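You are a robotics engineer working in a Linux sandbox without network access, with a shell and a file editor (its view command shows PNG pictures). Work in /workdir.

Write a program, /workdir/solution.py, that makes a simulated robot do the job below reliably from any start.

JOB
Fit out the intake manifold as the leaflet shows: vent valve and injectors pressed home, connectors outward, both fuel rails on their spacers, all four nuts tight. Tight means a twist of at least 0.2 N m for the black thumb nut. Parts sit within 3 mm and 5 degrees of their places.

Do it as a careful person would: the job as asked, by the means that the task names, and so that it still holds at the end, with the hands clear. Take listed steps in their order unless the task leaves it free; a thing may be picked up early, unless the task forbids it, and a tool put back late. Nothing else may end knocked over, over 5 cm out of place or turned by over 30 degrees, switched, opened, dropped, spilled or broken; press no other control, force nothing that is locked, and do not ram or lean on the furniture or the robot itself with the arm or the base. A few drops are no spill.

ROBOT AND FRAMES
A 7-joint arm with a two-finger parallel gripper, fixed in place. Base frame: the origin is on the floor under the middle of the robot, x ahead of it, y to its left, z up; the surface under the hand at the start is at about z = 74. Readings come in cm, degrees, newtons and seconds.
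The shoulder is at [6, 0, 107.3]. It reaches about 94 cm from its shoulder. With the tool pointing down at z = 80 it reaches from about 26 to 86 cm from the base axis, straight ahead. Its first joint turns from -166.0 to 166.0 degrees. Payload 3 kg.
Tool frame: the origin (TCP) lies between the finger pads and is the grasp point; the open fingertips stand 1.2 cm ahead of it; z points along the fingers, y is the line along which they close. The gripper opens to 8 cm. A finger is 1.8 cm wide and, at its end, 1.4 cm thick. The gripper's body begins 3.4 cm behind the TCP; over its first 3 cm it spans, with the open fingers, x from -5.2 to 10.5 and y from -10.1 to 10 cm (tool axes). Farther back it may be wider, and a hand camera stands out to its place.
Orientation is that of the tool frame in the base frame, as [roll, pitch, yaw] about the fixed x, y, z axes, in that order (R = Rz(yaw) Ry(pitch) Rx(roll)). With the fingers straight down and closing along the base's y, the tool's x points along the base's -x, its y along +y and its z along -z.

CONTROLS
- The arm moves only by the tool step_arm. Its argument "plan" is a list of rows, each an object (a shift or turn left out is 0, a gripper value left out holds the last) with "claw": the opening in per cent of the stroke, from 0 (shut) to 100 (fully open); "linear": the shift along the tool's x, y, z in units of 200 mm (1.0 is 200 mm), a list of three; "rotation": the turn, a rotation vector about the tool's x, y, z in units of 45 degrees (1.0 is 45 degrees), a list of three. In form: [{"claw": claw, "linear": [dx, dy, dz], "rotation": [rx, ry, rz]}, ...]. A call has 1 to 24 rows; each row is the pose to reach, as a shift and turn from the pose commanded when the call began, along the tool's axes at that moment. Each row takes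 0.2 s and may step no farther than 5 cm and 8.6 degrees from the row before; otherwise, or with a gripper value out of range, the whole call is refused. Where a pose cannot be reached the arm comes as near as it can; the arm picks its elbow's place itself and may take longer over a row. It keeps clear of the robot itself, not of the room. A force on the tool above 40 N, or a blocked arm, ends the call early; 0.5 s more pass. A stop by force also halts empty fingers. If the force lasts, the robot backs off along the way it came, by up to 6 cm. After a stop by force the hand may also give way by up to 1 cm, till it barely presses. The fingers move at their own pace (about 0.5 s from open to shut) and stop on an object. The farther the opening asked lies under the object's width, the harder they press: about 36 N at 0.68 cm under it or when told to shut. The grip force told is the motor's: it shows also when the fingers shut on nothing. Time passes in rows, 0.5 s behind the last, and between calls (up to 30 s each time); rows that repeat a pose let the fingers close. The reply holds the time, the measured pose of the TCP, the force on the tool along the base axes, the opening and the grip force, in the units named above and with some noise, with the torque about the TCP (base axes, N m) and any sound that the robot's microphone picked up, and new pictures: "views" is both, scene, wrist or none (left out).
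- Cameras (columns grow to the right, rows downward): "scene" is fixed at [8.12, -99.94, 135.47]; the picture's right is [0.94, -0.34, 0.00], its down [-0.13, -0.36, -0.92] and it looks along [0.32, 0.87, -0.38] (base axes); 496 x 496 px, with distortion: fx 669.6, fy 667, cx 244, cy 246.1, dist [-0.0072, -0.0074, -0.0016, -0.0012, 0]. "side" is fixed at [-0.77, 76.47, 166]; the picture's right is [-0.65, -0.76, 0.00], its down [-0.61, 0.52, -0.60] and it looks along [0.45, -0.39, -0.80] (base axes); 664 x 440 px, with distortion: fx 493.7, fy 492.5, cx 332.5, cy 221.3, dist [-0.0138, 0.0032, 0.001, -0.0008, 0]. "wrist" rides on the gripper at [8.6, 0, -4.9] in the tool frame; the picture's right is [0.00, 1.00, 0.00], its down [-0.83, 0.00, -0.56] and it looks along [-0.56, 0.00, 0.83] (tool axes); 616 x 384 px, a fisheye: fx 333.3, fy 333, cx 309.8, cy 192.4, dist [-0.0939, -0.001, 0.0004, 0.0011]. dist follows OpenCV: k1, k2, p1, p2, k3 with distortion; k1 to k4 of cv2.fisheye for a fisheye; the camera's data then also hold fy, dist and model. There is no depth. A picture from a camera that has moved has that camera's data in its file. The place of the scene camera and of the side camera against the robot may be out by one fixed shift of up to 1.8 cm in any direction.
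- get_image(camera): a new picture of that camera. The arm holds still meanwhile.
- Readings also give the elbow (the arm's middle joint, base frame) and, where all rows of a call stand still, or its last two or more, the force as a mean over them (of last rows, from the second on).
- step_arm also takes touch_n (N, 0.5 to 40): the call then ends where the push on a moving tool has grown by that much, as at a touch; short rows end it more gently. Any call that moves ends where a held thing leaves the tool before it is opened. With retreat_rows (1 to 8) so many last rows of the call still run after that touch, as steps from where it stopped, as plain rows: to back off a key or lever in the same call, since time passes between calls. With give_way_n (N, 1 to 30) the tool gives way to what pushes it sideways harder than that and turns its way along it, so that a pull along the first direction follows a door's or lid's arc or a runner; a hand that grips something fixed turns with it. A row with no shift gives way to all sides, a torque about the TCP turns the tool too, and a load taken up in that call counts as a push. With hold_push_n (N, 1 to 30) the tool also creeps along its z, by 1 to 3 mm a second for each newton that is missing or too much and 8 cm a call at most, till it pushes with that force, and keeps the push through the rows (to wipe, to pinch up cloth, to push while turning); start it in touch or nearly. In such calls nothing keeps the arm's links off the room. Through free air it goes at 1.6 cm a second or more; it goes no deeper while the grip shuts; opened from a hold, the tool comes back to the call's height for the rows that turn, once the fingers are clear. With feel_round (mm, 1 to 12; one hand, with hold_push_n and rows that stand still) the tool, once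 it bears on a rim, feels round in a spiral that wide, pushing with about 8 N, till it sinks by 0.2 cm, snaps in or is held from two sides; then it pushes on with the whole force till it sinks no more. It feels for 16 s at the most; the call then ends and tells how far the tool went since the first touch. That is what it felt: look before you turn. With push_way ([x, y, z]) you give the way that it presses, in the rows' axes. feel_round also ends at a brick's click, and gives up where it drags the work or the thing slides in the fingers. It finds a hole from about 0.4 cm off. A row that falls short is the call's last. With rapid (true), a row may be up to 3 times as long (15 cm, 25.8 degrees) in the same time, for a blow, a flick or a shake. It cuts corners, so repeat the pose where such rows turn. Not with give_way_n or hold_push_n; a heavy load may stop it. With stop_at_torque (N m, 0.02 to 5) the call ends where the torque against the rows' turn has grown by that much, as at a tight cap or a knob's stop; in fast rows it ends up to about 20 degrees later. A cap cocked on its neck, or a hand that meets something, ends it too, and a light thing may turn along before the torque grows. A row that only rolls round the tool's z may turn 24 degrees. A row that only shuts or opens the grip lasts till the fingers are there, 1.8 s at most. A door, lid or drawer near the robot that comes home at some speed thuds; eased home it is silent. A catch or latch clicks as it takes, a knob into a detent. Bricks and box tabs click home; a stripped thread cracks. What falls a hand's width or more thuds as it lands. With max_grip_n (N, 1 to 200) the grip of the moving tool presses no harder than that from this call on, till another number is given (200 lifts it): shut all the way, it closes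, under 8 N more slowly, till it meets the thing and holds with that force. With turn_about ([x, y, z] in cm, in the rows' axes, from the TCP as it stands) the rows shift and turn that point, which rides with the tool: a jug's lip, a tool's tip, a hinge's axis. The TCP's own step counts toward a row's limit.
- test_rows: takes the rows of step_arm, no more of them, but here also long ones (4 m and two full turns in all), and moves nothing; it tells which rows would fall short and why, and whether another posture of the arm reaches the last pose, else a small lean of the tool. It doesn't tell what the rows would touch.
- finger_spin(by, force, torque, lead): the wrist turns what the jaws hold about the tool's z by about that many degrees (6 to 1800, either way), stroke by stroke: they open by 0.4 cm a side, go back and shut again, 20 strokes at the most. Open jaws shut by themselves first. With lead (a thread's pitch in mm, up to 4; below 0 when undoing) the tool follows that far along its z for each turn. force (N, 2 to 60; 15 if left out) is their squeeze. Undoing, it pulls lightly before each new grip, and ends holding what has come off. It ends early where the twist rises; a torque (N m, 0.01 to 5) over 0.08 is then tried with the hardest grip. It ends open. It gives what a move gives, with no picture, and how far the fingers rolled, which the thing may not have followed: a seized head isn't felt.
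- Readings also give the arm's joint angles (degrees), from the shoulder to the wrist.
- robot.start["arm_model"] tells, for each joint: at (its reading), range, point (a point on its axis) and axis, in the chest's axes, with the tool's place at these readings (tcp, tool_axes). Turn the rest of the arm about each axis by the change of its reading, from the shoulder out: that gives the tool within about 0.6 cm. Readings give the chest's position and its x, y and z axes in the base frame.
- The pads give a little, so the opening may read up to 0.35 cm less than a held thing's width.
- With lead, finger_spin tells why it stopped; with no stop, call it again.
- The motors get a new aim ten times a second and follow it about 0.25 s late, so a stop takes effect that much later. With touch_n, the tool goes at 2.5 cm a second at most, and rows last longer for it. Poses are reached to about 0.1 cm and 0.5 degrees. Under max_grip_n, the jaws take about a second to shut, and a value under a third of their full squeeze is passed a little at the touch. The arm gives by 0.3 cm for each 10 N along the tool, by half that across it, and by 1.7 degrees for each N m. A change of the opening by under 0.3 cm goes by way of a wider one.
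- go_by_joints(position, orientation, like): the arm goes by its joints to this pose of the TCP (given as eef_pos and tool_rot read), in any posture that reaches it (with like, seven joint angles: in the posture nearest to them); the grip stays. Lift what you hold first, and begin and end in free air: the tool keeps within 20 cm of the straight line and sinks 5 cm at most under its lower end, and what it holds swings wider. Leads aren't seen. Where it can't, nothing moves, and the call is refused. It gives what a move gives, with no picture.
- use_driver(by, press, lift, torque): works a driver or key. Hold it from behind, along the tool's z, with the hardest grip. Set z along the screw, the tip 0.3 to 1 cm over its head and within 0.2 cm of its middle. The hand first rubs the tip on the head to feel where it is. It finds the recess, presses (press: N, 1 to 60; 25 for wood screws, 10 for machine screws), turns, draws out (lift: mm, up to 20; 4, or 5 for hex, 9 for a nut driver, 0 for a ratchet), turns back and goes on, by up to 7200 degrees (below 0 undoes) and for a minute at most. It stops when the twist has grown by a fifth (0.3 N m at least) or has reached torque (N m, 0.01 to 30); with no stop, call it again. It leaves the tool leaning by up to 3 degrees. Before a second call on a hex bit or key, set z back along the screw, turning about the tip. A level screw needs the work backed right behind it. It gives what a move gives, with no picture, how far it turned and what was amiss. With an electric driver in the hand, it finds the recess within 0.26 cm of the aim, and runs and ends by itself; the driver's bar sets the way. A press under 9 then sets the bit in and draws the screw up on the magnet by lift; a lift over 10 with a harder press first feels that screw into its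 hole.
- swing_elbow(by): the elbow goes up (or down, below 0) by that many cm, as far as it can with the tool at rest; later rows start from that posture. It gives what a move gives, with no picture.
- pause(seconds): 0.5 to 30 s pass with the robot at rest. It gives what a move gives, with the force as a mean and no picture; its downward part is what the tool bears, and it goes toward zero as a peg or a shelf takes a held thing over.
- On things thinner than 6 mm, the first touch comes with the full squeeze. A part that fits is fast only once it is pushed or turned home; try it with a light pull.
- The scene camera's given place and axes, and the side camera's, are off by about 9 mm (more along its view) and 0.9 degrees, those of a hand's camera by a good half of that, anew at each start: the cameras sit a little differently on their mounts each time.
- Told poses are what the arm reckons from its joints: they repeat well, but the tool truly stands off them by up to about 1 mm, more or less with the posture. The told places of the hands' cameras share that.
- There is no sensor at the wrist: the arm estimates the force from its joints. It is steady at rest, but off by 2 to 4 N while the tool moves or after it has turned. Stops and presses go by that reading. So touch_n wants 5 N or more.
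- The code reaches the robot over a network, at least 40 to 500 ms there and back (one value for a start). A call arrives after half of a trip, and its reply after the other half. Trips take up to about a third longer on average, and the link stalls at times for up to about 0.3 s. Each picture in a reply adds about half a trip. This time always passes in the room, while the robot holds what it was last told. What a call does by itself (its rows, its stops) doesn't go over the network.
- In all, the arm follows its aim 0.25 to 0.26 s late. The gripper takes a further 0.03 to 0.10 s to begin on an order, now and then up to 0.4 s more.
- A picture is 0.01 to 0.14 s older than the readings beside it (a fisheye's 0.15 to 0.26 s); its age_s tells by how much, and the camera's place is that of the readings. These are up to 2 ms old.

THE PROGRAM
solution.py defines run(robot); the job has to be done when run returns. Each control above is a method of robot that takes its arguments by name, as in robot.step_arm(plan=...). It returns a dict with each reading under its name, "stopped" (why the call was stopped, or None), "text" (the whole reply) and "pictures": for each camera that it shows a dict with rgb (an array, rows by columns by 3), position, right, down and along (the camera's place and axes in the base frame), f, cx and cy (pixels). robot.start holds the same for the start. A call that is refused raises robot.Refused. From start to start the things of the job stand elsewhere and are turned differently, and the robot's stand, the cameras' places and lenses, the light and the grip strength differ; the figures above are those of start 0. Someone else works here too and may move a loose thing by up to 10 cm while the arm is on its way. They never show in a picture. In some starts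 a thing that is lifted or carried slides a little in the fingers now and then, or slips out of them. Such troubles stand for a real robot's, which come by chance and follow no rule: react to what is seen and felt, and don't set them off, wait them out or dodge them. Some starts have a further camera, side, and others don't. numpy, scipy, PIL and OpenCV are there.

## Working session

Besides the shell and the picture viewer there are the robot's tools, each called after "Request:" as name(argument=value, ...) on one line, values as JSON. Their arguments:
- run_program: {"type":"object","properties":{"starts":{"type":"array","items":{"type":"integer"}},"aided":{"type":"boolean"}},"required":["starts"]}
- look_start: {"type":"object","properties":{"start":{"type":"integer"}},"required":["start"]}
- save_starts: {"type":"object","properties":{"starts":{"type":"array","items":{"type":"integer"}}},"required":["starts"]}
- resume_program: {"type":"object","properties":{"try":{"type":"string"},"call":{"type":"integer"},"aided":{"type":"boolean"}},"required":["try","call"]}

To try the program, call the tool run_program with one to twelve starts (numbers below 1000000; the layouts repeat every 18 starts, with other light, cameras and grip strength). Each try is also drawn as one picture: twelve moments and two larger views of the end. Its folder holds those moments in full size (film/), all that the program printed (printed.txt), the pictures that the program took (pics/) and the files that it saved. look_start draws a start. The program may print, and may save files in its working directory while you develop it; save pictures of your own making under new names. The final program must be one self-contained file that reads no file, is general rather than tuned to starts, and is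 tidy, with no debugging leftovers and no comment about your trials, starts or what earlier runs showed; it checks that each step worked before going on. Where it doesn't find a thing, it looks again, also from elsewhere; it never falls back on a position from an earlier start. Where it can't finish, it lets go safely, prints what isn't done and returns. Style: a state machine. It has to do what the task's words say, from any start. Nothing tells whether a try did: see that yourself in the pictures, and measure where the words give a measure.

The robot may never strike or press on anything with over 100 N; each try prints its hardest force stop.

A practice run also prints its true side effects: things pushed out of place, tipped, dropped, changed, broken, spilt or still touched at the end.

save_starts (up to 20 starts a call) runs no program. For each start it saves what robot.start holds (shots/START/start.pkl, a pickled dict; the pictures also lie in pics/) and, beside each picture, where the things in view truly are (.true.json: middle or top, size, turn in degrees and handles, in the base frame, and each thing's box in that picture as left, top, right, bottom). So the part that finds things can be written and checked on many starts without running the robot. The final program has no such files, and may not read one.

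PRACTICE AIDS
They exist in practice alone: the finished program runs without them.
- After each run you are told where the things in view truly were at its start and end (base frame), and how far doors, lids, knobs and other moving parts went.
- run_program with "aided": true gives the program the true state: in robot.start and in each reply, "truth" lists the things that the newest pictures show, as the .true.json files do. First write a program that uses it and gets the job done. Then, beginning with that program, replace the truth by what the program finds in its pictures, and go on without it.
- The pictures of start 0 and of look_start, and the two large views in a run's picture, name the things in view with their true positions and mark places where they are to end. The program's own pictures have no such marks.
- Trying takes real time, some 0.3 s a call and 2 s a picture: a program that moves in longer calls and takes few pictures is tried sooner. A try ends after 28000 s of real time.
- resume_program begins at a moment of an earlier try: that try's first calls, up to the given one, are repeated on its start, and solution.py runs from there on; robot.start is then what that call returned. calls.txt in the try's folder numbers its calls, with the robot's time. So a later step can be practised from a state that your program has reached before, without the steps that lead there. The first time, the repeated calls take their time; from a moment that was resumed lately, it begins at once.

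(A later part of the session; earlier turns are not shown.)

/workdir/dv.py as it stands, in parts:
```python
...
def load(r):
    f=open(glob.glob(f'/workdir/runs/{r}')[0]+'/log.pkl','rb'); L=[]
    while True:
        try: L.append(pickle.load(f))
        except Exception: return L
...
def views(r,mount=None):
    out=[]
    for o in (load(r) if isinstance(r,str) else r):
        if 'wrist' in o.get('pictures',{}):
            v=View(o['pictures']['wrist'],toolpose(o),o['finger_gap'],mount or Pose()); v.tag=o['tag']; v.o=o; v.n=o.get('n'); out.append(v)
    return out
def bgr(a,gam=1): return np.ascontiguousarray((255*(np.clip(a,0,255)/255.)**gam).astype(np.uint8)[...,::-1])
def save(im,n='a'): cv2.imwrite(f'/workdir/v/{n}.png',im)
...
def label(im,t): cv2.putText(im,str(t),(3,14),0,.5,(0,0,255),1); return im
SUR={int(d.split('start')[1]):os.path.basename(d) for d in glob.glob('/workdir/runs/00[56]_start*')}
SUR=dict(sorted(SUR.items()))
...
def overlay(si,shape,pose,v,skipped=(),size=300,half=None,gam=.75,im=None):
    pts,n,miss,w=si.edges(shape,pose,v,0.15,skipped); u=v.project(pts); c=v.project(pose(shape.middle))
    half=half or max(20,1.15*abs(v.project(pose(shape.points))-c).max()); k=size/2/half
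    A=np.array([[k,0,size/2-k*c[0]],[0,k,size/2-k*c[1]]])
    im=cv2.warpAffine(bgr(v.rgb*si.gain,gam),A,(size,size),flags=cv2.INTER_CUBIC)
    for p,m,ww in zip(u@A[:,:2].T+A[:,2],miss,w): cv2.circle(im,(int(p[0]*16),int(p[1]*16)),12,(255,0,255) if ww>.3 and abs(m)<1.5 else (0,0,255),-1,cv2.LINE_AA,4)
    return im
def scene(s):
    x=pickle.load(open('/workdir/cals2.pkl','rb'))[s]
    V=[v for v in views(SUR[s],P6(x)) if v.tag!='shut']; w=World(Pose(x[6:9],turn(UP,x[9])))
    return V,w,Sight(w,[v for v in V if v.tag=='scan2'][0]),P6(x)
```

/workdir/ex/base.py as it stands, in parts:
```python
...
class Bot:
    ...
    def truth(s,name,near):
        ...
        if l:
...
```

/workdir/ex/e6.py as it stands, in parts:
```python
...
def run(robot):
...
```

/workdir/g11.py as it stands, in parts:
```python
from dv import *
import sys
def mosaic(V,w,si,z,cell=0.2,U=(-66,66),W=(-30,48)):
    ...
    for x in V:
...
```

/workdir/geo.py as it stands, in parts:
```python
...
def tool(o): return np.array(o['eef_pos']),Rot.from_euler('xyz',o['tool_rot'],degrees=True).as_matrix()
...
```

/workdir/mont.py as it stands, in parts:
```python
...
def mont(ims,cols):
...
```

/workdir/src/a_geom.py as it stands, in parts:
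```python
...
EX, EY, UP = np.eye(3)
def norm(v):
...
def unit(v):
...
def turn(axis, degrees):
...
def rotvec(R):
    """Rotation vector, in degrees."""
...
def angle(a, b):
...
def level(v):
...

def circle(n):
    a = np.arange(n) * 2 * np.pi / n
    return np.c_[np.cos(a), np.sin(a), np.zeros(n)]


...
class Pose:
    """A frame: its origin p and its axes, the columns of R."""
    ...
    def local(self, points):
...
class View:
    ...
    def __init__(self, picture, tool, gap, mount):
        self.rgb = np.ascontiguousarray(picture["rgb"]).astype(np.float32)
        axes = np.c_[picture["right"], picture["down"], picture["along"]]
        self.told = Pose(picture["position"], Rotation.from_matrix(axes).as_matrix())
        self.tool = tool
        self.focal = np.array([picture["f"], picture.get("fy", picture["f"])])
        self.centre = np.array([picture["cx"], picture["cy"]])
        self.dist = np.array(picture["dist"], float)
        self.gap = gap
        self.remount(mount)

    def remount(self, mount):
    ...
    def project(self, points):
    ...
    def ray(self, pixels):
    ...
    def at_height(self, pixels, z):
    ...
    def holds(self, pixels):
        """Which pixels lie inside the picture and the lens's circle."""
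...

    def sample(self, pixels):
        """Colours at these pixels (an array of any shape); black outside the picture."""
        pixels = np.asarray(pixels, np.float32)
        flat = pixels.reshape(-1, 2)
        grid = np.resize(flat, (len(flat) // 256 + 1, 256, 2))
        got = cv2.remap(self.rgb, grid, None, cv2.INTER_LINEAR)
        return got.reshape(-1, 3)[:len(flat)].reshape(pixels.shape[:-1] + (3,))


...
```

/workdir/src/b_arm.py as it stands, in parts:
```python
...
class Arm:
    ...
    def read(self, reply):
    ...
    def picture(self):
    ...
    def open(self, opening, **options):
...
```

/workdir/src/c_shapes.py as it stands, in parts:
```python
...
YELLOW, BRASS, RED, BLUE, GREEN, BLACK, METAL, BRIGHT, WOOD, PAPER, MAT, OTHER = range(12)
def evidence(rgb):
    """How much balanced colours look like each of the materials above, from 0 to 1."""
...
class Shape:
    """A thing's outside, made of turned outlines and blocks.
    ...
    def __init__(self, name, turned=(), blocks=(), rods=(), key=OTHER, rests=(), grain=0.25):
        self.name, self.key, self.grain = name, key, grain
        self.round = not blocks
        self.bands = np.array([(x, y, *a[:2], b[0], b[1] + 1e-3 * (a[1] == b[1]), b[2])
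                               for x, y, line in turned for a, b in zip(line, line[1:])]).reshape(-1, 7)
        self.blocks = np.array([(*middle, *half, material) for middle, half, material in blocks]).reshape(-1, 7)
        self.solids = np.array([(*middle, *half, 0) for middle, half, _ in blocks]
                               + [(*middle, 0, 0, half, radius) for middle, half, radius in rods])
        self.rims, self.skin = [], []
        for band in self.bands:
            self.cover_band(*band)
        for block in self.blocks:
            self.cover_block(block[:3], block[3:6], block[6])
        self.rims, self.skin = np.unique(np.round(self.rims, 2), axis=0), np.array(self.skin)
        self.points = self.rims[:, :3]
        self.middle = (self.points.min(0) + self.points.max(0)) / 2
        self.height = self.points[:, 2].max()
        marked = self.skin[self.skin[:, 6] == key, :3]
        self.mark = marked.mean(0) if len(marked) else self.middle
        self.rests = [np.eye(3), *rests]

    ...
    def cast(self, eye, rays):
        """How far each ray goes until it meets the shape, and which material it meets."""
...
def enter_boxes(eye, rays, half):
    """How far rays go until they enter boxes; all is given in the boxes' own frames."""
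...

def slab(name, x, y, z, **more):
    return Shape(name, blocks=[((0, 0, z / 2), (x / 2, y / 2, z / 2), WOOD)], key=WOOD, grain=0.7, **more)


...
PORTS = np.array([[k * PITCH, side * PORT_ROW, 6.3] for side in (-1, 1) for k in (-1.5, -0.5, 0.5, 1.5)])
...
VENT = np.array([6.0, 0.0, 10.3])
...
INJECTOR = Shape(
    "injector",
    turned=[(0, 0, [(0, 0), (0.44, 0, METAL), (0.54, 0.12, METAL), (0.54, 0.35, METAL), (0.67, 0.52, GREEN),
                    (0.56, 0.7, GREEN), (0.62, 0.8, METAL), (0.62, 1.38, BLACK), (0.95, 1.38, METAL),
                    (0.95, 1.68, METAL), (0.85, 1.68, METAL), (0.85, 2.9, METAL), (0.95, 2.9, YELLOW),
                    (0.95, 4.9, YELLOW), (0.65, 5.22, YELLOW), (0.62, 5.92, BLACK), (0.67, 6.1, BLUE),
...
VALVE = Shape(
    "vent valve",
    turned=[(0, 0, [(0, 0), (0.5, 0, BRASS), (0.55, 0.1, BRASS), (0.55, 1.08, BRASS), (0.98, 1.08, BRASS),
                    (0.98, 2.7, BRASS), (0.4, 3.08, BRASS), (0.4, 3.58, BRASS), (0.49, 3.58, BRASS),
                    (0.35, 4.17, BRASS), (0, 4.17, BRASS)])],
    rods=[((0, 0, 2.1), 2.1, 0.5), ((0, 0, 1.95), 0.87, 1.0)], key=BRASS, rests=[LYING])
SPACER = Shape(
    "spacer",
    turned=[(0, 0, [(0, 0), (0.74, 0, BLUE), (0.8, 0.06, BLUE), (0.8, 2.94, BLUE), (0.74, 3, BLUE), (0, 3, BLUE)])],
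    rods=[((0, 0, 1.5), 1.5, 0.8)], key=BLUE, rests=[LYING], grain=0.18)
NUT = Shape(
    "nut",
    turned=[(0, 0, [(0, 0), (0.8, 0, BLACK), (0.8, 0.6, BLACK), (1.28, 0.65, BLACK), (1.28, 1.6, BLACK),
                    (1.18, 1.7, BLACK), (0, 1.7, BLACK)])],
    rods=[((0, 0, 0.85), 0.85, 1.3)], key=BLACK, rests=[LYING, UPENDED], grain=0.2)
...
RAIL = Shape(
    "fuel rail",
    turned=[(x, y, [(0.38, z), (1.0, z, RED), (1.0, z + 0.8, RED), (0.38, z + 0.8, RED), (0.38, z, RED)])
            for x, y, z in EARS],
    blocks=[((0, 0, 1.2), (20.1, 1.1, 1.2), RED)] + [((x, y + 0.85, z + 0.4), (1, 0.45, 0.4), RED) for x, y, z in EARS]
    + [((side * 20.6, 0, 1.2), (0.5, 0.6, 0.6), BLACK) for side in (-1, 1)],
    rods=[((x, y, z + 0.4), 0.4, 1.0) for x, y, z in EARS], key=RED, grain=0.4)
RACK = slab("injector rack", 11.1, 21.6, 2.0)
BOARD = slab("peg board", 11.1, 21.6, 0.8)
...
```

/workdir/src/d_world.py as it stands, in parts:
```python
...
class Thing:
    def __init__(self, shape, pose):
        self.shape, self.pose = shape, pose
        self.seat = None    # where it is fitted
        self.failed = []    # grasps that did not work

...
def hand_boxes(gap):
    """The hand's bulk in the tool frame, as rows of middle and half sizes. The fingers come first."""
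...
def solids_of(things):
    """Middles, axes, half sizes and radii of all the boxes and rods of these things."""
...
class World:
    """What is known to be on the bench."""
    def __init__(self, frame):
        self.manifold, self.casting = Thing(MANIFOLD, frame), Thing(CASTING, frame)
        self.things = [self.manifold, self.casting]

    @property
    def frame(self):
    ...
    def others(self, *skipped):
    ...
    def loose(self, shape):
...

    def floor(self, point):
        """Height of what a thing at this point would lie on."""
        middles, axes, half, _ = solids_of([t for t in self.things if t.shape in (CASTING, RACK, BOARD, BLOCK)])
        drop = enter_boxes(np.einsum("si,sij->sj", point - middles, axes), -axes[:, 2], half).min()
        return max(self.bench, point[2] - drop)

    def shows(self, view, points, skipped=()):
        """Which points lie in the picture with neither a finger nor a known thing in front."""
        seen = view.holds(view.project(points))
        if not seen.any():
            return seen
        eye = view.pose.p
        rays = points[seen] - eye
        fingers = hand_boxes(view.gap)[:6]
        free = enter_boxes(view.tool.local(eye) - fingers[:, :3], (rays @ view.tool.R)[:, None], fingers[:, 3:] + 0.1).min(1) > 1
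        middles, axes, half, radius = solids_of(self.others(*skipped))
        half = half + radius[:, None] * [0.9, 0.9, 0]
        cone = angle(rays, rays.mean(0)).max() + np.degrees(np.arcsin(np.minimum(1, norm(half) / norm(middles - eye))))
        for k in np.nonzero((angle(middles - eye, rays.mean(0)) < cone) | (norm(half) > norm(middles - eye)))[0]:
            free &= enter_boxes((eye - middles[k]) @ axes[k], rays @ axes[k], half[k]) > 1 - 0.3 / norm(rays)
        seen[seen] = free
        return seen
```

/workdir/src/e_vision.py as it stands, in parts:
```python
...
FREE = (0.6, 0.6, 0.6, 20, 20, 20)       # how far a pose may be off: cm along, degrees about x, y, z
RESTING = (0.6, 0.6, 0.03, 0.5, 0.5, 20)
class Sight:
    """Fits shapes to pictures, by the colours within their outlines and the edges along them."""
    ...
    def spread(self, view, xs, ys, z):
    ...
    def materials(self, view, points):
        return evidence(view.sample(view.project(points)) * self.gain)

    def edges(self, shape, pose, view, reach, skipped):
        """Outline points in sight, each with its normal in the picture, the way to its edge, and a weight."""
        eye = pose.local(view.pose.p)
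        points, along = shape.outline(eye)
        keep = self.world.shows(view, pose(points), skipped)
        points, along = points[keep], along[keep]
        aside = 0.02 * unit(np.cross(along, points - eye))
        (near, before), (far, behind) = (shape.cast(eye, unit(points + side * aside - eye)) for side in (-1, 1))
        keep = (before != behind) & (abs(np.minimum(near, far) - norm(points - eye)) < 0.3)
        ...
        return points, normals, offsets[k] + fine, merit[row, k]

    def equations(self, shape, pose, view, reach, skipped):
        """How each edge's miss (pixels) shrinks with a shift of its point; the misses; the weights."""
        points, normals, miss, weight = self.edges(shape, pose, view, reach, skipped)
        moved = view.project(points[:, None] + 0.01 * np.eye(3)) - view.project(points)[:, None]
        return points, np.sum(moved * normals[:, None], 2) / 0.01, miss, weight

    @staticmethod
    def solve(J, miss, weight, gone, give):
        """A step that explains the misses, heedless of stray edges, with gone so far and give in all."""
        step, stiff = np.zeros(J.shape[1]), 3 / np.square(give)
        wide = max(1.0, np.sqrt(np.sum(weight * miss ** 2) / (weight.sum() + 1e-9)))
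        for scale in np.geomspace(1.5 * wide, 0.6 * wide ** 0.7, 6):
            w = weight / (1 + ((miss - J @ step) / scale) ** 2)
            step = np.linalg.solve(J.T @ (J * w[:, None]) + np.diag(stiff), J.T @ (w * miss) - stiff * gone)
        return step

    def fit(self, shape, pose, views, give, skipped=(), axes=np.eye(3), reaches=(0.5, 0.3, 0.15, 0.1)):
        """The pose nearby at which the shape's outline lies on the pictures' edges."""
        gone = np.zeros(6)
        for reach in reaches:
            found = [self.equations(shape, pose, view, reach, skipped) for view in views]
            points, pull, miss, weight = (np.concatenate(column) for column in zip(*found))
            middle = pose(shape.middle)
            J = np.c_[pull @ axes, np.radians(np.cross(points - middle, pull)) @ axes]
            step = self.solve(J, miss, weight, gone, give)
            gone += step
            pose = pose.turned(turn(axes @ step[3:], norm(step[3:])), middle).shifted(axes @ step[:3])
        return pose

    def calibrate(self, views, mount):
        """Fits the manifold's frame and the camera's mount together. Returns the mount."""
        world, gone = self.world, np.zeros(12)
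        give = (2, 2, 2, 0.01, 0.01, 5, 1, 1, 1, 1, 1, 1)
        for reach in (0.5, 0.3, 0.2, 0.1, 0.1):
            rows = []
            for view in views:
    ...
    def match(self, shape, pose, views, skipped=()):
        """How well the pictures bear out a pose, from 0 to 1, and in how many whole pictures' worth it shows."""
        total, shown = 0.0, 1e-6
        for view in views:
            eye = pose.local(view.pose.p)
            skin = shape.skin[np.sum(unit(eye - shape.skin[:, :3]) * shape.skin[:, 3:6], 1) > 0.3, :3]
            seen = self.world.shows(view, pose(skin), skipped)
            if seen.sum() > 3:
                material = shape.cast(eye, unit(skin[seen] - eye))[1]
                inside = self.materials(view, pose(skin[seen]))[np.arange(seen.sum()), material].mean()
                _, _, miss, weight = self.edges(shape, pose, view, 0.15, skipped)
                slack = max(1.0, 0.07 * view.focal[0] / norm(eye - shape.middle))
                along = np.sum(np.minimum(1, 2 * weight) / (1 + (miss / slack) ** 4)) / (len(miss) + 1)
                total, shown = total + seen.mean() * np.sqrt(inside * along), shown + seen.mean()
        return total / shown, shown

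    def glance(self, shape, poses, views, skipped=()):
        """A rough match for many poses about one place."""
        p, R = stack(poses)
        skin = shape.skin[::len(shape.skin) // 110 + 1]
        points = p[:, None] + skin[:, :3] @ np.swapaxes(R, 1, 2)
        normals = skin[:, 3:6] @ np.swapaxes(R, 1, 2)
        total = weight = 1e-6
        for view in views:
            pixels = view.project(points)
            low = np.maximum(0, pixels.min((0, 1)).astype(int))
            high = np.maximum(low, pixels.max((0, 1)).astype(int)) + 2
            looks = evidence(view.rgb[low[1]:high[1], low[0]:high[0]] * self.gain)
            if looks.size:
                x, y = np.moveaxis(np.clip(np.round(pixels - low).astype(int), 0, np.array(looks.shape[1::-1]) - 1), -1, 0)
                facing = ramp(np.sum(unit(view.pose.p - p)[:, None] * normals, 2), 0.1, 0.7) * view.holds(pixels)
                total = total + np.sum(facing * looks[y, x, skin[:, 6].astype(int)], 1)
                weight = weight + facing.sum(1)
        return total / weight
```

```bash
cd /workdir && python3 - <<'E'
s=open('src/c_shapes.py').read()
a=s.index('RACK = slab(')
s=s[:a]+'''RACK = slab("injector rack", 11.1, 21.6, 1.9, WOOD)
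BOARD = slab("peg board", 10.7, 21.6, 0.75, WOOD)
BLOCK = slab("valve block", 4.4, 4.4, 1.8, WOOD)
LEAFLET = slab("leaflet", 42.0, 0.3, 29.7, PAPER)
LEAFLET_FOOT, LEAFLET_LEAN = 14.0, 28.6
PEGS = Shape("pegs", turned=[(0, 0, [(0.25, 0.75), (0.25, 2.0, WOOD)])],
             rods=[((x, y, 1.0), 1.0, 0.25) for x in (-2.65, 2.65) for y in (2.7, 8.0)])


'''
s=s.replace('''def slab(name, x, y, z, **more):
    return Shape(name, blocks=[((0, 0, z / 2), (x / 2, y / 2, z / 2), WOOD)], key=WOOD, grain=0.7, **more)''',
'''def slab(name, x, y, z, material):
    return Shape(name, blocks=[((0, 0, z / 2), (x / 2, y / 2, z / 2), material)], key=material, grain=0.12 * np.sqrt(x + y))''')
s=s.replace('''blocks=[((0, 0, 1.2), (20.1, 1.1, 1.2), RED)] + [((x, y + 0.85, z + 0.4), (1, 0.45, 0.4), RED)''','''blocks=[((0, 0, 1.2), (20.1, 1.05, 1.2), RED)] + [((x, y + 0.95, z + 0.4), (0.8, 0.4, 0.4), RED)''')
open('src/c_shapes.py','w').write(s)
E
cat > src/f_survey.py <<'E'
# ----------------------------------------------------------------------------- survey

BENCH_HEIGHT = 74.0  # only roughly; it is measured together with the manifold
WANTED = {INJECTOR: 8, VALVE: 1, SPACER: 4, NUT: 4}


def bores(view, centre, half, cell):
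    """Places about centre, at its height, that look like a dark bore in a bright rim, and how much; best first."""
    steps = np.arange(-half, half, cell)
    points = centre + steps[:, None] * EX + steps[:, None, None] * EY
    rgb = view.sample(view.project(points))
    grey = cv2.GaussianBlur(rgb.min(2), (0, 0), 0.12 / cell)
    hole = cv2.GaussianBlur(rgb.max(2), (0, 0), 0.2 / cell)
    rim = np.sort([np.roll(grey, np.round(way[:2] * 0.95 / cell).astype(int), (0, 1)) for way in circle(12)], 0)[2]
    likeness = (rim - hole) / (rim + hole + 30) * (norm(points - centre) < half - 1)
    peaks = (likeness == maximum_filter(likeness, int(1.8 / cell))) & (likeness > 0.1)
    order = np.argsort(-likeness[peaks])
    return points[peaks][order], likeness[peaks][order]


def find_manifold(view):
    """The manifold's frame, roughly, from the pattern of its ports, and how many of them show."""
    eye, height = view.pose.p, BENCH_HEIGHT + PORTS[0, 2]
    spots = (bores(view, view.at_height(view.centre, height), 60, 0.2)[0][:45] - eye) @ [1, 1j, 0]
    model, count, best = PORTS @ [1, 1j, 0], 0, None
    for (a, b), (i, j) in itertools.product(itertools.permutations(spots, 2), ((0, 6), (1, 7), (2, 4), (3, 5), (0, 3))):
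        factor = (b - a) / (model[j] - model[i])
        if abs(abs(factor) - 1) < 0.15:
            gaps = abs((a + factor * (model - model[i]))[:, None] - spots)
            score = np.sum(np.maximum(0, 1 - gaps.min(1) ** 2))
            if score > count:
                count, best = score, gaps
    if count < 4.6:
        return None, 0
    seen = best.min(1) < 1
    factor, shift = np.polyfit(model[seen], spots[best.argmin(1)[seen]], 1)
    origin = eye + np.array([shift.real, shift.imag, height - eye[2]]) / abs(factor) - PORTS[0, 2] * UP
    frames = [Pose(origin, turn(UP, np.degrees(np.angle(factor)) + half)) for half in (0, 180)]
    vents = [bores(view, frame(VENT), 2, 0.1)[1].max(initial=0) for frame in frames]
    return frames[np.argmax(vents)], count * (max(vents) > 0.2)


def align(frame, views):
    """A first joint estimate of the manifold's frame and the camera's mount, from the bores."""
    places, x = np.r_[PORTS, [VENT]], np.zeros(10)

    def settle(x):
        mount = Pose(x[4:7], turn(x[7:], norm(x[7:])))
        for view in views:
            view.remount(mount)
        return Pose(frame.p + x[:3], turn(UP, x[3]) @ frame.R), mount

    def misses(x):
        points = settle(x)[0](places)
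        return np.concatenate([view.project(points[k]) - pixel for view, k, pixel in sightings] + [x / 3])

    for half in (3.5, 2.0):
        sightings = []
        for view, (k, point) in itertools.product(views, enumerate(settle(x)[0](places))):
            if view.holds(view.project(point)) and angle(view.pose.p - point, UP) < 50:
                sightings += [(view, k, view.project(spot)) for spot in bores(view, point, half, 0.08)[0][:1]]
        x = least_squares(misses, x, loss="soft_l1", f_scale=0.5, max_nfev=25).x
    return settle(x)


class Chart:
    """The bench from above, at some height over it, as the evidence of all pictures for each material."""

    CELL, HALF = 0.5, 75

    def __init__(self, sight, views, height):
        steps = np.arange(-self.HALF, self.HALF + 0.1, self.CELL)
        self.frame = sight.world.frame
        points = self.frame(height * UP + steps[:, None] * EX + steps[:, None, None] * EY).reshape(-1, 3)
        total, weight = np.zeros((len(points), OTHER + 1), np.float32), np.zeros(len(points), np.float32)
        for view in views:
            seen = sight.world.shows(view, points)
            share = (40 / norm(view.pose.p - points[seen])) ** 8
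            total[seen] += share[:, None] * sight.materials(view, points[seen])
            weight[seen] += share
        self.looks = (total / (weight[:, None] + 1e-9)).reshape(len(steps), len(steps), -1)
        self.known = (weight > 0).reshape(len(steps), len(steps)).astype(np.float32)
        mat = cv2.morphologyEx(np.uint8(self.looks[..., MAT] > 0.6), cv2.MORPH_OPEN, np.ones((3, 3)))
        hull = cv2.convexHull(max(cv2.findContours(mat, cv2.RETR_EXTERNAL, cv2.CHAIN_APPROX_SIMPLE)[0], key=cv2.contourArea))
        self.known *= cv2.fillConvexPoly(0 * mat, hull, 1)
        self.outline = self.frame(np.c_[hull[:, 0] * self.CELL - self.HALF, np.zeros(len(hull))])[:, :2].astype(np.float32)

    def rectangles(self, material, size):
        """Poses of the likeliest patches of this material and size."""
        middle, found = (self.HALF / self.CELL,) * 2, []
        layers = np.dstack([self.looks[..., material] * self.known, self.known])
        inner = 2 * np.int32(np.array(size) / self.CELL / 2) + 1
        for yaw in range(0, 180, 3):
            turned = cv2.warpAffine(layers, cv2.getRotationMatrix2D(middle, yaw, 1), layers.shape[:2])
            inside, whole = (cv2.boxFilter(turned, -1, tuple(k.tolist()), normalize=False) for k in (inner, inner + 6))
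            rim, area = whole - inside, np.prod(inner + 6) - np.prod(inner)
            score = np.minimum(inside[..., 0] / (0.7 * inside[..., 1] + 0.3 * np.prod(inner)), 0.95) \
                * ((rim[..., 1] - rim[..., 0]) / (0.7 * rim[..., 1] + 0.3 * area)) ** 2
            for row, column in np.argwhere((score == cv2.dilate(score, np.ones((15, 15)))) & (score > 0.25))[:20]:
                place = turn(UP, yaw) @ [column * self.CELL - self.HALF, row * self.CELL - self.HALF, 0]
                found.append((score[row, column], self.frame @ Pose(place, turn(UP, yaw))))
        kept = []
        for _, pose in sorted(found, key=lambda item: -item[0]):
            if all(norm(pose.p - other.p) > 0.4 * max(size) for other in kept):
                kept.append(pose)
        return kept[:4]


class Surveyor:
    """Finds the things on the bench in pictures and enters them in the world."""

    def __init__(self, sight):
        self.sight, self.world = sight, sight.world

    def take_stock(self, views):
        """Finds anew all that is not fitted."""
        world = self.world
        world.things = [t for t in world.things if t.seat is not None or t in (world.manifold, world.casting)]
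        chart = Chart(self.sight, views, 1.6)
        world.mat = chart.outline
        sheet = Pose([0, -LEAFLET_FOOT / 2, 0], turn(EX, -LEAFLET_LEAN))
        self.find_large(LEAFLET, 1, chart.rectangles(PAPER, (42, LEAFLET_FOOT)), views, sheet)
        for shape, count in ((RAIL, 2 - len(world.fitted(RAIL))), (RACK, 1), (BOARD, 1), (BLOCK, 1)):
            self.find_large(shape, count, chart.rectangles(RED if shape is RAIL else PAPER, 2 * shape.blocks[0, 3:5]), views)
        for board in world.loose(BOARD):
            away = (board.pose.R.T @ world.frame.R)[1, 1] > 0
            world.things.append(Thing(PEGS, board.pose @ Pose(R=turn(UP, 0 if away else 180))))
        for shape in WANTED:
            self.find_small(shape, views)

    def find_large(self, shape, count, places, views, offset=Pose()):
        found = []
        for place in places:
            if all(norm(level(t.middle - place.p)) > 6 for t in self.world.things):
                near = self.sight.nearest(views, place(2.5 * UP), 5)
                poses = [self.sight.fit(shape, place @ Pose(R=turn(UP, yaw)) @ offset, near, (2, 2, 0.01, 0.01, 0.01, 5),
                                        reaches=(2.0, 1.0, 0.5, 0.2)) for yaw in (0, 180)]
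                found.append(max(((self.sight.match(shape, o, near), o) for o in poses), key=first))
        for score, pose in sorted(found, key=first, reverse=True)[:count]:
            if score > 0.5:
                self.world.things.append(Thing(shape, pose, score))

    def find_small(self, shape, views):
        """Adds as many parts of this shape as the world lacks."""
        world = self.world
        lacking = WANTED[shape] - sum(t.shape is shape for t in world.things)
        if lacking <= 0:
            return
        leads = [(*self.trace(shape, view, pixel, views), view, pixel) for view in views for pixel in self.blobs(shape, view)]
        found, tried = [], []
        for support, point, view, pixel in sorted(leads, key=first, reverse=True):
            if sum(t.score > 0.7 for t in found) >= lacking + 1 or len(tried) > 3 * lacking + 12 or support < 0.15:
                break
            if sum(norm(point - other) < 1.5 for other in tried) < 2 and not world.explains(view, pixel, found):
                tried.append(point)
                score, pose = self.identify(shape, point, view.pose.p, self.sight.nearest(views, point + 0.5 * UP, 4))
                if score > 0.5 and all(norm(pose(shape.mark) - t.pose(shape.mark)) > 1.3 for t in found):
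                    found.append(Thing(shape, pose, score))
        world.things += sorted(found, key=lambda t: -t.score)[:lacking]

    def blobs(self, shape, view):
        """Middles of patches of the shape's telling colour that are of about its size and not accounted for."""
        smooth = cv2.GaussianBlur(view.rgb, (0, 0), 0.9) * self.sight.gain
        mask = np.uint8(evidence(smooth)[..., shape.key] > 0.45)
        depth = cv2.GaussianBlur(cv2.distanceTransform(cv2.morphologyEx(mask, cv2.MORPH_CLOSE, np.ones((5, 5))),
                                                       cv2.DIST_L2, 5), (0, 0), 1.5)
        pixels = np.argwhere((depth == cv2.dilate(depth, np.ones((11, 11)))) & (depth > 2))[:, ::-1]
        spots = view.at_height(pixels, self.world.bench + 1)
        radii = depth[pixels[:, 1], pixels[:, 0]] * norm(spots - view.pose.p) / view.focal[0] / shape.radius
        keep = view.holds(pixels) & (radii > (0.55 if shape is NUT else 0.3)) & (radii < 1.7) & self.world.beside_fingers(view, spots)
        bright = [t for t in self.world.things if t.shape.key not in (WOOD, OTHER)]
        return [pixel for pixel, spot in zip(pixels[keep], spots[keep])
                if self.world.margin(spot) > -2 and not self.world.explains(view, pixel, bright)]

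    def trace(self, shape, view, pixel, views):
        """How well, at best, the other pictures agree on a point along this pixel's ray, and that point."""
        heights = np.arange(0.8, 11, 0.3)
        points = view.at_height(pixel, self.world.bench + heights)
        total, count = np.zeros(len(points)), np.zeros(len(points))
        for other in views:
            if norm(other.pose.p - view.pose.p) > 4:
                seen = self.world.shows(other, points) * np.minimum(1, 45 / norm(points - other.pose.p)) ** 3
                total, count = total + seen * self.sight.materials(other, points)[:, shape.key], count + seen
        support = ((total + 0.3) / (count + 1) - 0.02 * heights) * self.world.shows(view, points)
        return support.max(), points[support.argmax()]

    def identify(self, shape, point, eye, views):
        """The best pose, with its score, of a part whose telling colour is seen from eye at about this point."""
        sight, floor = self.sight, self.world.floor(point + 0.3 * UP)
        groups = []
        for rest in shape.rests:
            height = floor + (rest @ shape.mark)[2] - (shape.points @ rest[2]).min()
            mark = point + (eye - point) * (height - point[2]) / (eye[2] - point[2])
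            yaws = [0] if shape.round and abs(rest[2, 2]) > 0.9 else range(0, 360, 12)
            groups.append([Pose(mark - R @ shape.mark, R) for R in (turn(UP, yaw) @ rest for yaw in yaws)])
        best = sight.choose(shape, groups, views, RESTING, 3)
        if best[0] < 0.72 and len(views) > 1:
            mark = point + 0.4 * unit(point - eye)
            rolls = [turn(UP, roll) for roll in range(0, 360, 360 if shape.round else 30)]
            groups = [[Pose(mark - R @ shape.mark, R) for R in (turn(way, tilt) @ roll for way in circle(count) for roll in rolls)]
                      for tilt, count in ((0, 1), (22, 8), (45, 12), (68, 16), (90, 16), (115, 14), (150, 8))]
            score, pose = sight.choose(shape, groups, views, FREE, 3)
            best = max(best, (score - 0.04, pose), key=first)
        return best


E
python3 - <<'E'
s=open('/workdir/src/a_geom.py').read()
s=s.replace('''def circle(n):''','''def first(item):
    return item[0]


def circle(n):''')
open('/workdir/src/a_geom.py','w').write(s)
s=open('/workdir/src/c_shapes.py').read()
s=s.replace('''        self.height = self.points[:, 2].max()
''','''        self.height, self.radius = self.points[:, 2].max(), self.points[:, 0].max()
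''')
open('/workdir/src/c_shapes.py','w').write(s)
s=open('/workdir/src/d_world.py').read()
s=s.replace('''    def __init__(self, shape, pose):
        self.shape, self.pose = shape, pose
''','''    def __init__(self, shape, pose, score=1.0):
        self.shape, self.pose, self.score = shape, pose, score
''')
s=s.replace('''        self.things = [self.manifold, self.casting]
''','''        self.things = [self.manifold, self.casting]
        self.mat = None  # the outline of the bench's top
''')
s=s.replace('''    def floor(self, point):''','''    def fitted(self, shape):
        return [t for t in self.things if t.shape is shape and t.seat is not None]

    def margin(self, point):
        """How far inside the bench's edge a point lies."""
        return cv2.pointPolygonTest(self.mat, (float(point[0]), float(point[1])), True)

    def floor(self, point):''')
a=s.index('    def shows(')
s=s[:a]+'''    @staticmethod
    def explains(view, pixel, things):
        """Whether one of these things lies along the pixel's ray."""
        if not things:
            return False
        middles, axes, half, radius = solids_of(things)
        eye = np.einsum("si,sij->sj", view.pose.p - middles, axes)
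        return np.isfinite(enter_boxes(eye, view.ray(pixel) @ axes, half + radius[:, None] * [0.9, 0.9, 0] + 0.1)).any()

    @staticmethod
    def beside_fingers(view, points):
        fingers, rays = hand_boxes(view.gap)[:6], (points - view.pose.p) @ view.tool.R
        return enter_boxes(view.tool.local(view.pose.p) - fingers[:, :3], rays[:, None], fingers[:, 3:] + 0.1).min(1) > 1

    def shows(self, view, points, skipped=()):
        """Which points lie in the picture with neither a finger nor a known thing in front."""
        seen = view.holds(view.project(points))
        if not seen.any():
            return seen
        eye = view.pose.p
        rays, free = points[seen] - eye, self.beside_fingers(view, points[seen])
'''+s[s.index('        middles, axes, half, radius = solids_of(self.others(*skipped))'):]
open('/workdir/src/d_world.py','w').write(s)
s=open('/workdir/src/e_vision.py').read()
s=s.replace('''        """How well the pictures bear out a pose, from 0 to 1, and in how many whole pictures' worth it shows."""
        total, shown = 0.0, 1e-6''','''        """How well the pictures bear out a pose, from 0 to 1."""
        total, shown = 0.0, 0.03''').replace("return total / shown, shown","return total / shown")
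s=s.replace('''    def edges(self''','''    def nearest(self, views, point, count):
        """The pictures that show this point best."""
        showing = [view for view in views if self.world.shows(view, point + 0.7 * circle(4)).sum() > 1]
        return sorted(showing or views, key=lambda view: norm(view.pose.p - point))[:count]

    def edges(self''')
s=s.replace("def glance(self, shape, poses, views, skipped=()):","def glance(self, shape, poses, views):")
s=s.rstrip()+'''

    def choose(self, shape, groups, views, give, count, skipped=(), **options):
        """Fits the likeliest pose of so many groups. Returns the best one's score and pose."""
        glances = [self.glance(shape, group, views) for group in groups]
        order = np.argsort([-g.max() for g in glances])[:count]
        poses = [self.fit(shape, groups[k][glances[k].argmax()], views, give, skipped, **options) for k in order]
        return max(((self.match(shape, pose, views, skipped), pose) for pose in poses), key=first)


'''
open('/workdir/src/e_vision.py','w').write(s)
E
cat > t1.py <<'E'
from dv import *
import time,tr
from g11 import mosaic
def build(s,verbose=True):
    V=[v for v in views(SUR[s]) if v.tag not in('shut',)]
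    t=time.time(); sc=[v for v in V if v.tag=='scan2'][0]; M,n=find_manifold(sc); C=[v for v in V if v.tag[:3] in('sca','cal')]
    M,m=align(M,C); w=World(M); si=Sight(w,sc); m=si.calibrate(C,m)
    for v in V: v.remount(m)
    x=pickle.load(open('cals2.pkl','rb'))[s]; t1=time.time()
    su=Surveyor(si); su.take_stock(V)
    print(s,round(n,1),(np.r_[m.p,rotvec(m.R),w.frame.p]-x[:9]).round(1),'t %.1f %.1f'%(t1-t,time.time()-t1))
    return V,w,si,su
def draw(V,w,si,s):
    im=label(bgr(mosaic(V,w,si,1.0),.8),s)
    for t in w.things[2:]:
        P=w.frame.local(t.pose(t.shape.points)); h=cv2.convexHull(np.int32(np.c_[(P[:,0]+66)/.2,(48-P[:,1])/.2-1]))
        cv2.polylines(im,[h],True,(255,0,255) if t.shape in WANTED else (0,255,255),1)
    return im
if __name__=='__main__':
  ims=[]
  for s in (map(int,sys.argv[1:]) if sys.argv[1:] else SUR):
    V,w,si,su=build(s); T=tr.truth(s); d={}
    for t in w.things[2:]:
        if t.shape is PEGS: continue
        c=[x for x in T if t.shape.name in x['name'] and norm(np.array(x['centre'])-t.middle)<2]
        d.setdefault(t.shape.name,[]).append('%.2f'%t.score+('(%.1f,%d)'%(norm(np.array(c[0]['centre'])-t.middle),angle(t.pose.axis,UP)-c[0]['tilt']) if c else '[t%d]'%angle(t.pose.axis,UP) if t.shape in WANTED else ''))
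        for x in c: T.remove(x)
    print('   ',' | '.join(n[:3]+n[-2:]+' '+' '.join(l) for n,l in d.items())); 
    if T: print('    MISSED',[(x['name'],w.frame.local(x['centre']).round(1)) for x in T])
    pickle.dump((w.frame.p,w.frame.R,w.mat,[(t.shape.name,t.pose.p,t.pose.R) for t in w.things[2:]]),open(f'tmp/w{s}.pkl','wb'))
    ims.append(draw(V,w,si,s))
  save(mont(ims[:6],2))
E
python3 t1.py 0 1 2 6
```

```text
0 7.9 [ 0.   0.  -0.   0.  -0.1  0.1  0.  -0.   0. ] t 0.9 21.7
    leaet 0.82 | fueil 0.81(0.3,0) 0.79(0.1,0) | injck 0.76 | pegrd 0.86 | valck 0.68 | injor 0.69(0.1,0) 0.67(0.2,0) 0.65(0.2,0) 0.59(0.1,0) 0.56(0.2,0) 0.54(0.7,0) | venve 0.82[t0] | spaer 0.90(0.2,0) 0.90(0.2,0) 0.87(0.1,0) 0.86(0.2,0) | nutut 0.78(0.2,0) 0.74[t0] 0.70(0.1,44) 0.69[t0]
    MISSED [('fuel injector', array([-45.7,   5.9,   0.8])), ('fuel injector', array([-45.2,  -4.2,   0.8]))]
1 7.9 [-0.   0.1 -0.   0.1  0.   0.1  0.  -0.  -0. ] t 0.9 21.1
    leaet 0.86 | fueil 0.81(0.2,0) 0.74(0.2,0) | injck 0.86 | pegrd 0.68 | valck 0.80 | injor 0.66(0.1,0) 0.62(0.3,0) 0.62(0.3,0) 0.57(0.1,0) 0.56(0.1,0) 0.55(0.2,0) 0.55(0.2,0) 0.54(0.2,0) | venve 0.80[t0] | spaer 0.88(0.2,0) 0.87(0.2,0) 0.86(0.2,0) 0.65(0.2,0) | nutut 0.67[t179] 0.65(0.2,0) 0.64(0.7,120) 0.61[t90]
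2 7.9 [ 0.   0.  -0.   0.  -0.   0.2 -0.  -0.   0. ] t 0.9 19.8
    leaet 0.84 | fueil 0.81(0.1,0) 0.75(0.2,0) | injck 0.84 | pegrd 0.84 | valck 0.58 | injor 0.66(0.2,0) 0.65(0.2,0) 0.59(0.1,0) 0.59(0.1,0) 0.57(0.1,0) 0.55(0.2,0) 0.54(0.2,0) 0.54(0.1,0) | venve 0.88[t0] | spaer 0.93(0.2,0) 0.90(0.2,0) 0.88(0.2,0) 0.84[t0] | nutut 0.72[t90] 0.62(0.2,0) 0.58[t179] 0.57(0.2,0)
    MISSED [('black thumb nut', array([33.2, 13.4,  0.8]))]
6 7.9 [-0.2  0.1 -0.2  0.   0.3 -0.1  0.   0.   0.2] t 0.7 18.9
    leaet 0.78 | fueil 0.73(0.2,0) 0.73(0.2,0) | injck 0.76 | pegrd 0.83 | valck 0.60 | injor 0.60(0.2,0) 0.60(0.2,0) 0.59(0.2,0) 0.58(0.2,0) 0.57(0.2,0) 0.55(0.3,0) 0.52(0.2,0) 0.51(0.1,0) | venve 0.78[t0] | spaer 0.86(0.2,0) 0.85(0.2,0) 0.83(0.1,0) 0.69(0.1,0) | nutut 0.70(0.2,0) 0.69(0.2,0) 0.60[t179] 0.60[t0]
```

```bash
cd /workdir && cat > g14.py <<'E'
from t1 import *
V,w,si,su=build(2)
ims=[]
def parts(shape,pose,view,sk):
    eye = pose.local(view.pose.p)
    skin = shape.skin[np.sum(unit(eye - shape.skin[:, :3]) * shape.skin[:, 3:6], 1) > 0.3, :3]
    seen = w.shows(view, pose(skin), sk); material = shape.cast(eye, unit(skin[seen] - eye))[1]
    e=si.materials(view, pose(skin[seen]))[np.arange(seen.sum()), material]; rgb=view.sample(view.project(pose(skin[seen])))*si.gain
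    _, _, miss, weight = si.edges(shape, pose, view, 0.15, sk)
    print(shape.name,view.tag,{int(m):(round(float(e[material==m].mean()),2),np.median(rgb[material==m],0).astype(int).tolist()) for m in set(material)},np.mean(np.minimum(1,2*weight)).round(2),np.mean(1/(1+miss**4)).round(2))
for t in w.loose(INJECTOR)[::3]+w.loose(NUT):
    for v in si.nearest(V,t.middle+2*UP,3):
        parts(t.shape,t.pose,v,[t]); ims.append(label(overlay(si,t.shape,t.pose,v,[t],size=200),v.tag))
save(mont(ims,6))
E
python3 g14.py
```

```text
2 7.9 [ 0.   0.  -0.   0.  -0.   0.2 -0.  -0.   0. ] t 0.9 19.5
injector sur0 {0: (0.96, [174, 125, 30]), 3: (0.91, [55, 76, 105]), 4: (0.52, [68, 87, 64]), 5: (0.67, [28, 31, 31]), 6: (0.83, [153, 153, 155])} 0.87 0.71
injector sur1 {0: (0.94, [155, 115, 39]), 3: (0.45, [72, 90, 109]), 4: (0.39, [43, 59, 43]), 5: (0.53, [54, 56, 55]), 6: (0.74, [135, 139, 136])} 0.81 0.58
injector cal0 {0: (0.89, [173, 136, 44]), 3: (0.11, [78, 93, 111]), 4: (0.35, [54, 79, 58]), 5: (0.37, [26, 32, 25]), 6: (0.65, [107, 121, 118])} 0.78 0.63
injector sur1 {0: (0.98, [234, 176, 43]), 3: (0.39, [51, 79, 124]), 4: (0.7, [60, 91, 68]), 5: (0.59, [48, 52, 53]), 6: (0.74, [157, 158, 150])} 0.82 0.71
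injector sur0 {0: (0.92, [212, 165, 46]), 3: (0.37, [50, 64, 81]), 4: (0.57, [92, 118, 92]), 5: (0.34, [33, 32, 22]), 6: (0.67, [127, 138, 130])} 0.79 0.59
injector start {0: (0.92, [246, 177, 62]), 3: (0.2, [68, 108, 139]), 4: (0.59, [74, 102, 83]), 5: (0.3, [46, 43, 41]), 6: (0.66, [162, 163, 157])} 0.72 0.56
injector sur2 {0: (1.0, [201, 143, 33]), 3: (0.71, [50, 77, 112]), 4: (0.67, [56, 94, 66]), 5: (0.53, [28, 31, 30]), 6: (0.77, [140, 149, 146])} 0.82 0.68
injector sur1 {0: (0.86, [192, 142, 40]), 3: (0.26, [58, 77, 102]), 4: (0.32, [50, 74, 60]), 5: (0.31, [28, 29, 23]), 6: (0.52, [112, 117, 114])} 0.67 0.5
injector sur3 {0: (0.91, [234, 168, 49]), 3: (0.49, [68, 93, 128]), 4: (0.26, [74, 101, 81]), 5: (0.24, [34, 36, 31]), 6: (0.69, [143, 148, 154])} 0.78 0.55
nut sur4 {} 0.39 0.52
nut sur3 {5: (0.76, [68, 67, 63])} 1.0 1.0
nut cal2 {5: (0.66, [67, 67, 66])} 1.0 0.95
nut cal3 {5: (0.63, [37, 41, 42])} 0.96 0.82
nut sur6 {5: (0.63, [33, 37, 39])} 0.98 0.77
nut cal1 {5: (0.51, [46, 53, 58])} 0.7 0.73
nut sur4 {} nan nan
nut sur3 {5: (0.87, [59, 59, 60])} 0.85 0.55
nut cal1 {} nan nan
nut sur5 {5: (0.57, [40, 44, 46])} 0.95 0.88
nut sur6 {5: (0.51, [34, 42, 41])} 0.72 0.69
nut cal3 {5: (0.49, [19, 23, 24])} 0.73 0.61
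numpy/_core/fromnumeric.py:3860: RuntimeWarning: Mean of empty slice.
  return _methods._mean(a, axis=axis, dtype=dtype,
numpy/_core/_methods.py:144: RuntimeWarning: invalid value encountered in scalar divide
  ret = ret.dtype.type(ret / rcount)
```

View /workdir/v/a.png

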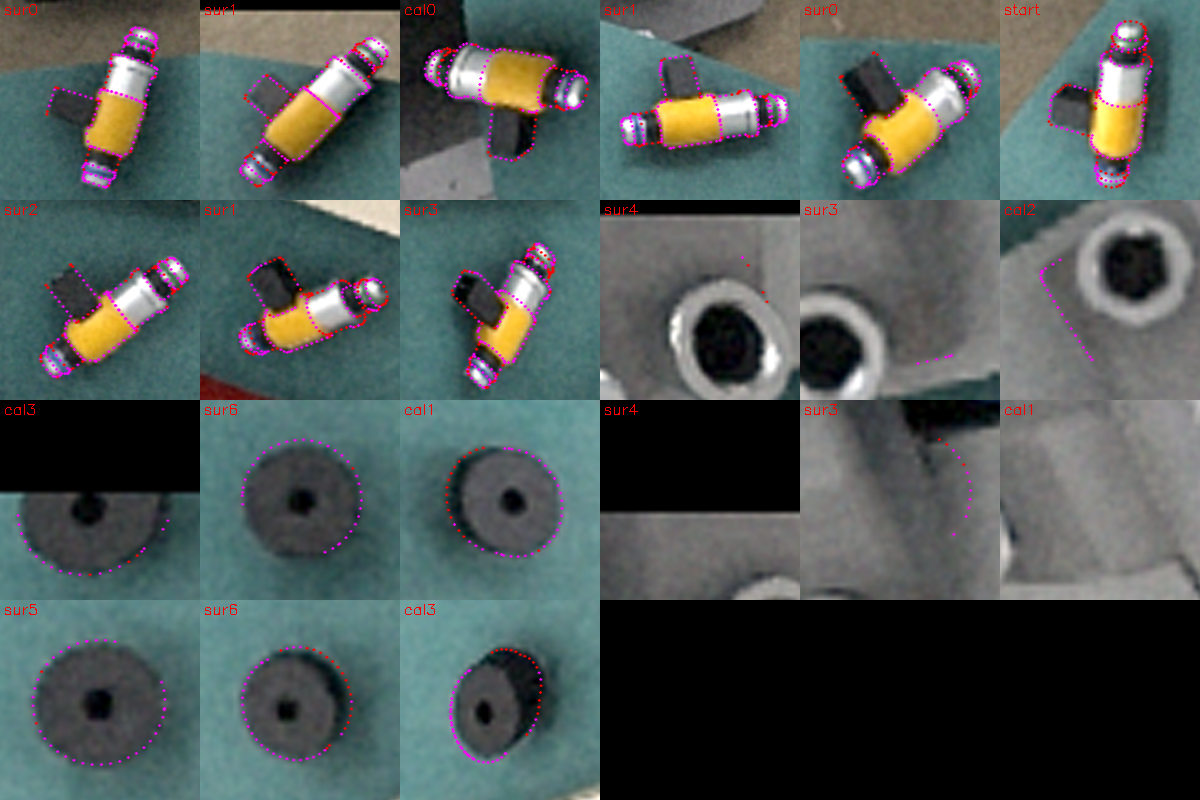

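```bash
cd /workdir && python3 - <<'E'
s=open('src/a_geom.py').read()
s=s.replace('''        self.rgb = np.ascontiguousarray(picture["rgb"]).astype(np.float32)
''','''        self.rgb = np.ascontiguousarray(picture["rgb"], np.uint8)
        self.smooth = cv2.GaussianBlur(self.rgb, (0, 0), 0.8)
''')
s=s.replace('''    def sample(self, pixels):''','''    def sample(self, pixels, smooth=False):''').replace("got = cv2.remap(self.rgb, grid, None, cv2.INTER_LINEAR)","got = np.float32(cv2.remap(self.smooth if smooth else self.rgb, grid, None, cv2.INTER_LINEAR))")
open('src/a_geom.py','w').write(s)
s=open('src/e_vision.py').read()
s=s.replace("return evidence(view.sample(view.project(points)) * self.gain)","return evidence(view.sample(view.project(points), smooth=True) * self.gain)").replace("evidence(view.rgb[low","evidence(view.smooth[low")
open('src/e_vision.py','w').write(s)
s=open('src/f_survey.py').read()
s=s.replace('''        smooth = cv2.GaussianBlur(view.rgb, (0, 0), 0.9) * self.sight.gain
        mask = np.uint8(evidence(smooth)''','''        mask = np.uint8(evidence(view.smooth * self.sight.gain)''')
open('src/f_survey.py','w').write(s)
E
cat > g15.py <<'E'
from dv import *
import tr
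for s in SUR:
    V,w,si,m=scene(s); T=tr.truth(s); out=[]
    def st(c):
        c=np.array(c); top=c.max(1)+10; f=np.c_[top,(c[:,0]-c[:,2])/top*100,(c[:,1]-c[:,0])/top*100]
        return ' '.join('%d..%d'%tuple(x) for x in np.percentile(f,[8,92],axis=0).T)
    N=[];M=[]
    for v in V:
        for t in T:
            if 'nut' in t['name']:
                P=np.array(t['centre'])+[0,0,.85]+.8*circle(8); N+=list(v.sample(v.project(P[w.shows(v,P)]),True)*si.gain)
        M+=list(si.spread(v,range(-25,26),(-17,-15.5,-13,13,17),0)*si.gain)
    print(s,si.gain,'nut',st(N),'| mat',st(M))
E
python3 g15.py; cat > pr.py <<'E'
import cProfile,pstats
from t1 import *
cProfile.run('build(2)','/tmp/p'); pstats.Stats('/tmp/p').sort_stats('cumtime').print_stats(22)
E
python3 pr.py | cut -c1-130 | tail -26
```

```text
0 [1.27 1.22 1.21] nut 40..73 -21..12 -3..23 | mat 44..127 -37..-9 9..38
1 [1.96 1.84 1.95] nut 52..89 -15..0 -2..14 | mat 55..140 -40..-22 24..40
2 [1.55 1.43 1.33] nut 47..85 -21..0 0..22 | mat 68..125 -40..-26 28..40
3 [1.24 1.23 1.19] nut 40..59 -14..0 0..13 | mat 50..129 -37..-22 24..38
4 [1.75 1.7  1.68] nut 49..73 -11..0 0..9 | mat 52..192 -39..77 -73..39
5 [1.44 1.48 1.67] nut 48..102 -3..14 -4..4 | mat 63..158 -36..76 -71..37
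6 [1.5  1.58 1.68] nut 50..104 -9..1 -2..8 | mat 47..136 -37..-4 6..37
7 [1.56 1.36 1.27] nut 51..97 -21..-3 1..20 | mat 53..178 -39..71 -39..38
8 [1.75 1.73 1.79] nut 55..102 -5..12 -3..4 | mat 55..176 -37..-5 8..38
9 [1.73 1.61 1.57] nut 54..107 -7..-2 0..5 | mat 57..157 -39..-20 20..39
10 [1.69 1.67 1.69] nut 41..67 -23..0 1..25 | mat 48..141 -39..44 -8..40
11 [1.09 1.08 1.08] nut 38..66 -18..-1 1..17 | mat 47..110 -36..-6 8..37
12 [1.13 1.18 1.24] nut 58..120 -25..-2 1..25 | mat 46..151 -35..-4 4..36
14 [1.72 1.7  1.7 ] nut 42..64 -19..1 0..19 | mat 55..150 -39..-9 10..40

   ncalls  tottime  percall  cumtime  percall filename:lineno(function)
        1    0.000    0.000   24.555   24.555 {built-in method builtins.exec}
        1    0.001    0.001   24.555   24.555 <string>:1(<module>)
        1    0.000    0.000   24.553   24.553 /workdir/t1.py:4(build)
        1    0.001    0.001   23.575   23.575 /workdir/src/f_survey.py:115(take_stock)
        4    0.006    0.002   17.803    4.451 /workdir/src/f_survey.py:143(find_small)
       43    0.033    0.001   14.457    0.336 /workdir/src/f_survey.py:186(identify)
       81    0.003    0.000   14.174    0.175 /workdir/src/e_vision.py:141(choose)
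     5322    1.098    0.000   13.650    0.003 /workdir/src/e_vision.py:28(edges)
     4326    0.082    0.000   11.546    0.003 /workdir/src/e_vision.py:59(equations)
      267    0.031    0.000   11.438    0.043 /workdir/src/e_vision.py:75(fit)
    10976    0.742    0.000    9.779    0.001 /workdir/src/d_world.py:108(shows)
   653067    5.813    0.000    5.813    0.000 {method 'reduce' of 'numpy.ufunc' objects}
    72785    1.466    0.000    5.157    0.000 /workdir/src/c_shapes.py:112(enter_boxes)
12334/11338    0.009    0.000    3.557    0.000 {built-in method builtins.max}
      267    0.056    0.000    3.549    0.013 /workdir/src/e_vision.py:106(match)
      318    0.001    0.000    3.009    0.009 /workdir/src/e_vision.py:146(<genexpr>)
     5322    0.800    0.000    2.829    0.001 /workdir/src/c_shapes.py:79(outline)
        1    0.035    0.035    2.800    2.800 /workdir/src/f_survey.py:71(__init__)
   337853    0.236    0.000    2.716    0.000 /workdir/src/a_geom.py:19(norm)
    11253    0.476    0.000    2.707    0.000 /workdir/src/c_shapes.py:6(evidence)
      268    0.039    0.000    2.550    0.010 /workdir/src/f_survey.py:174(trace)
```

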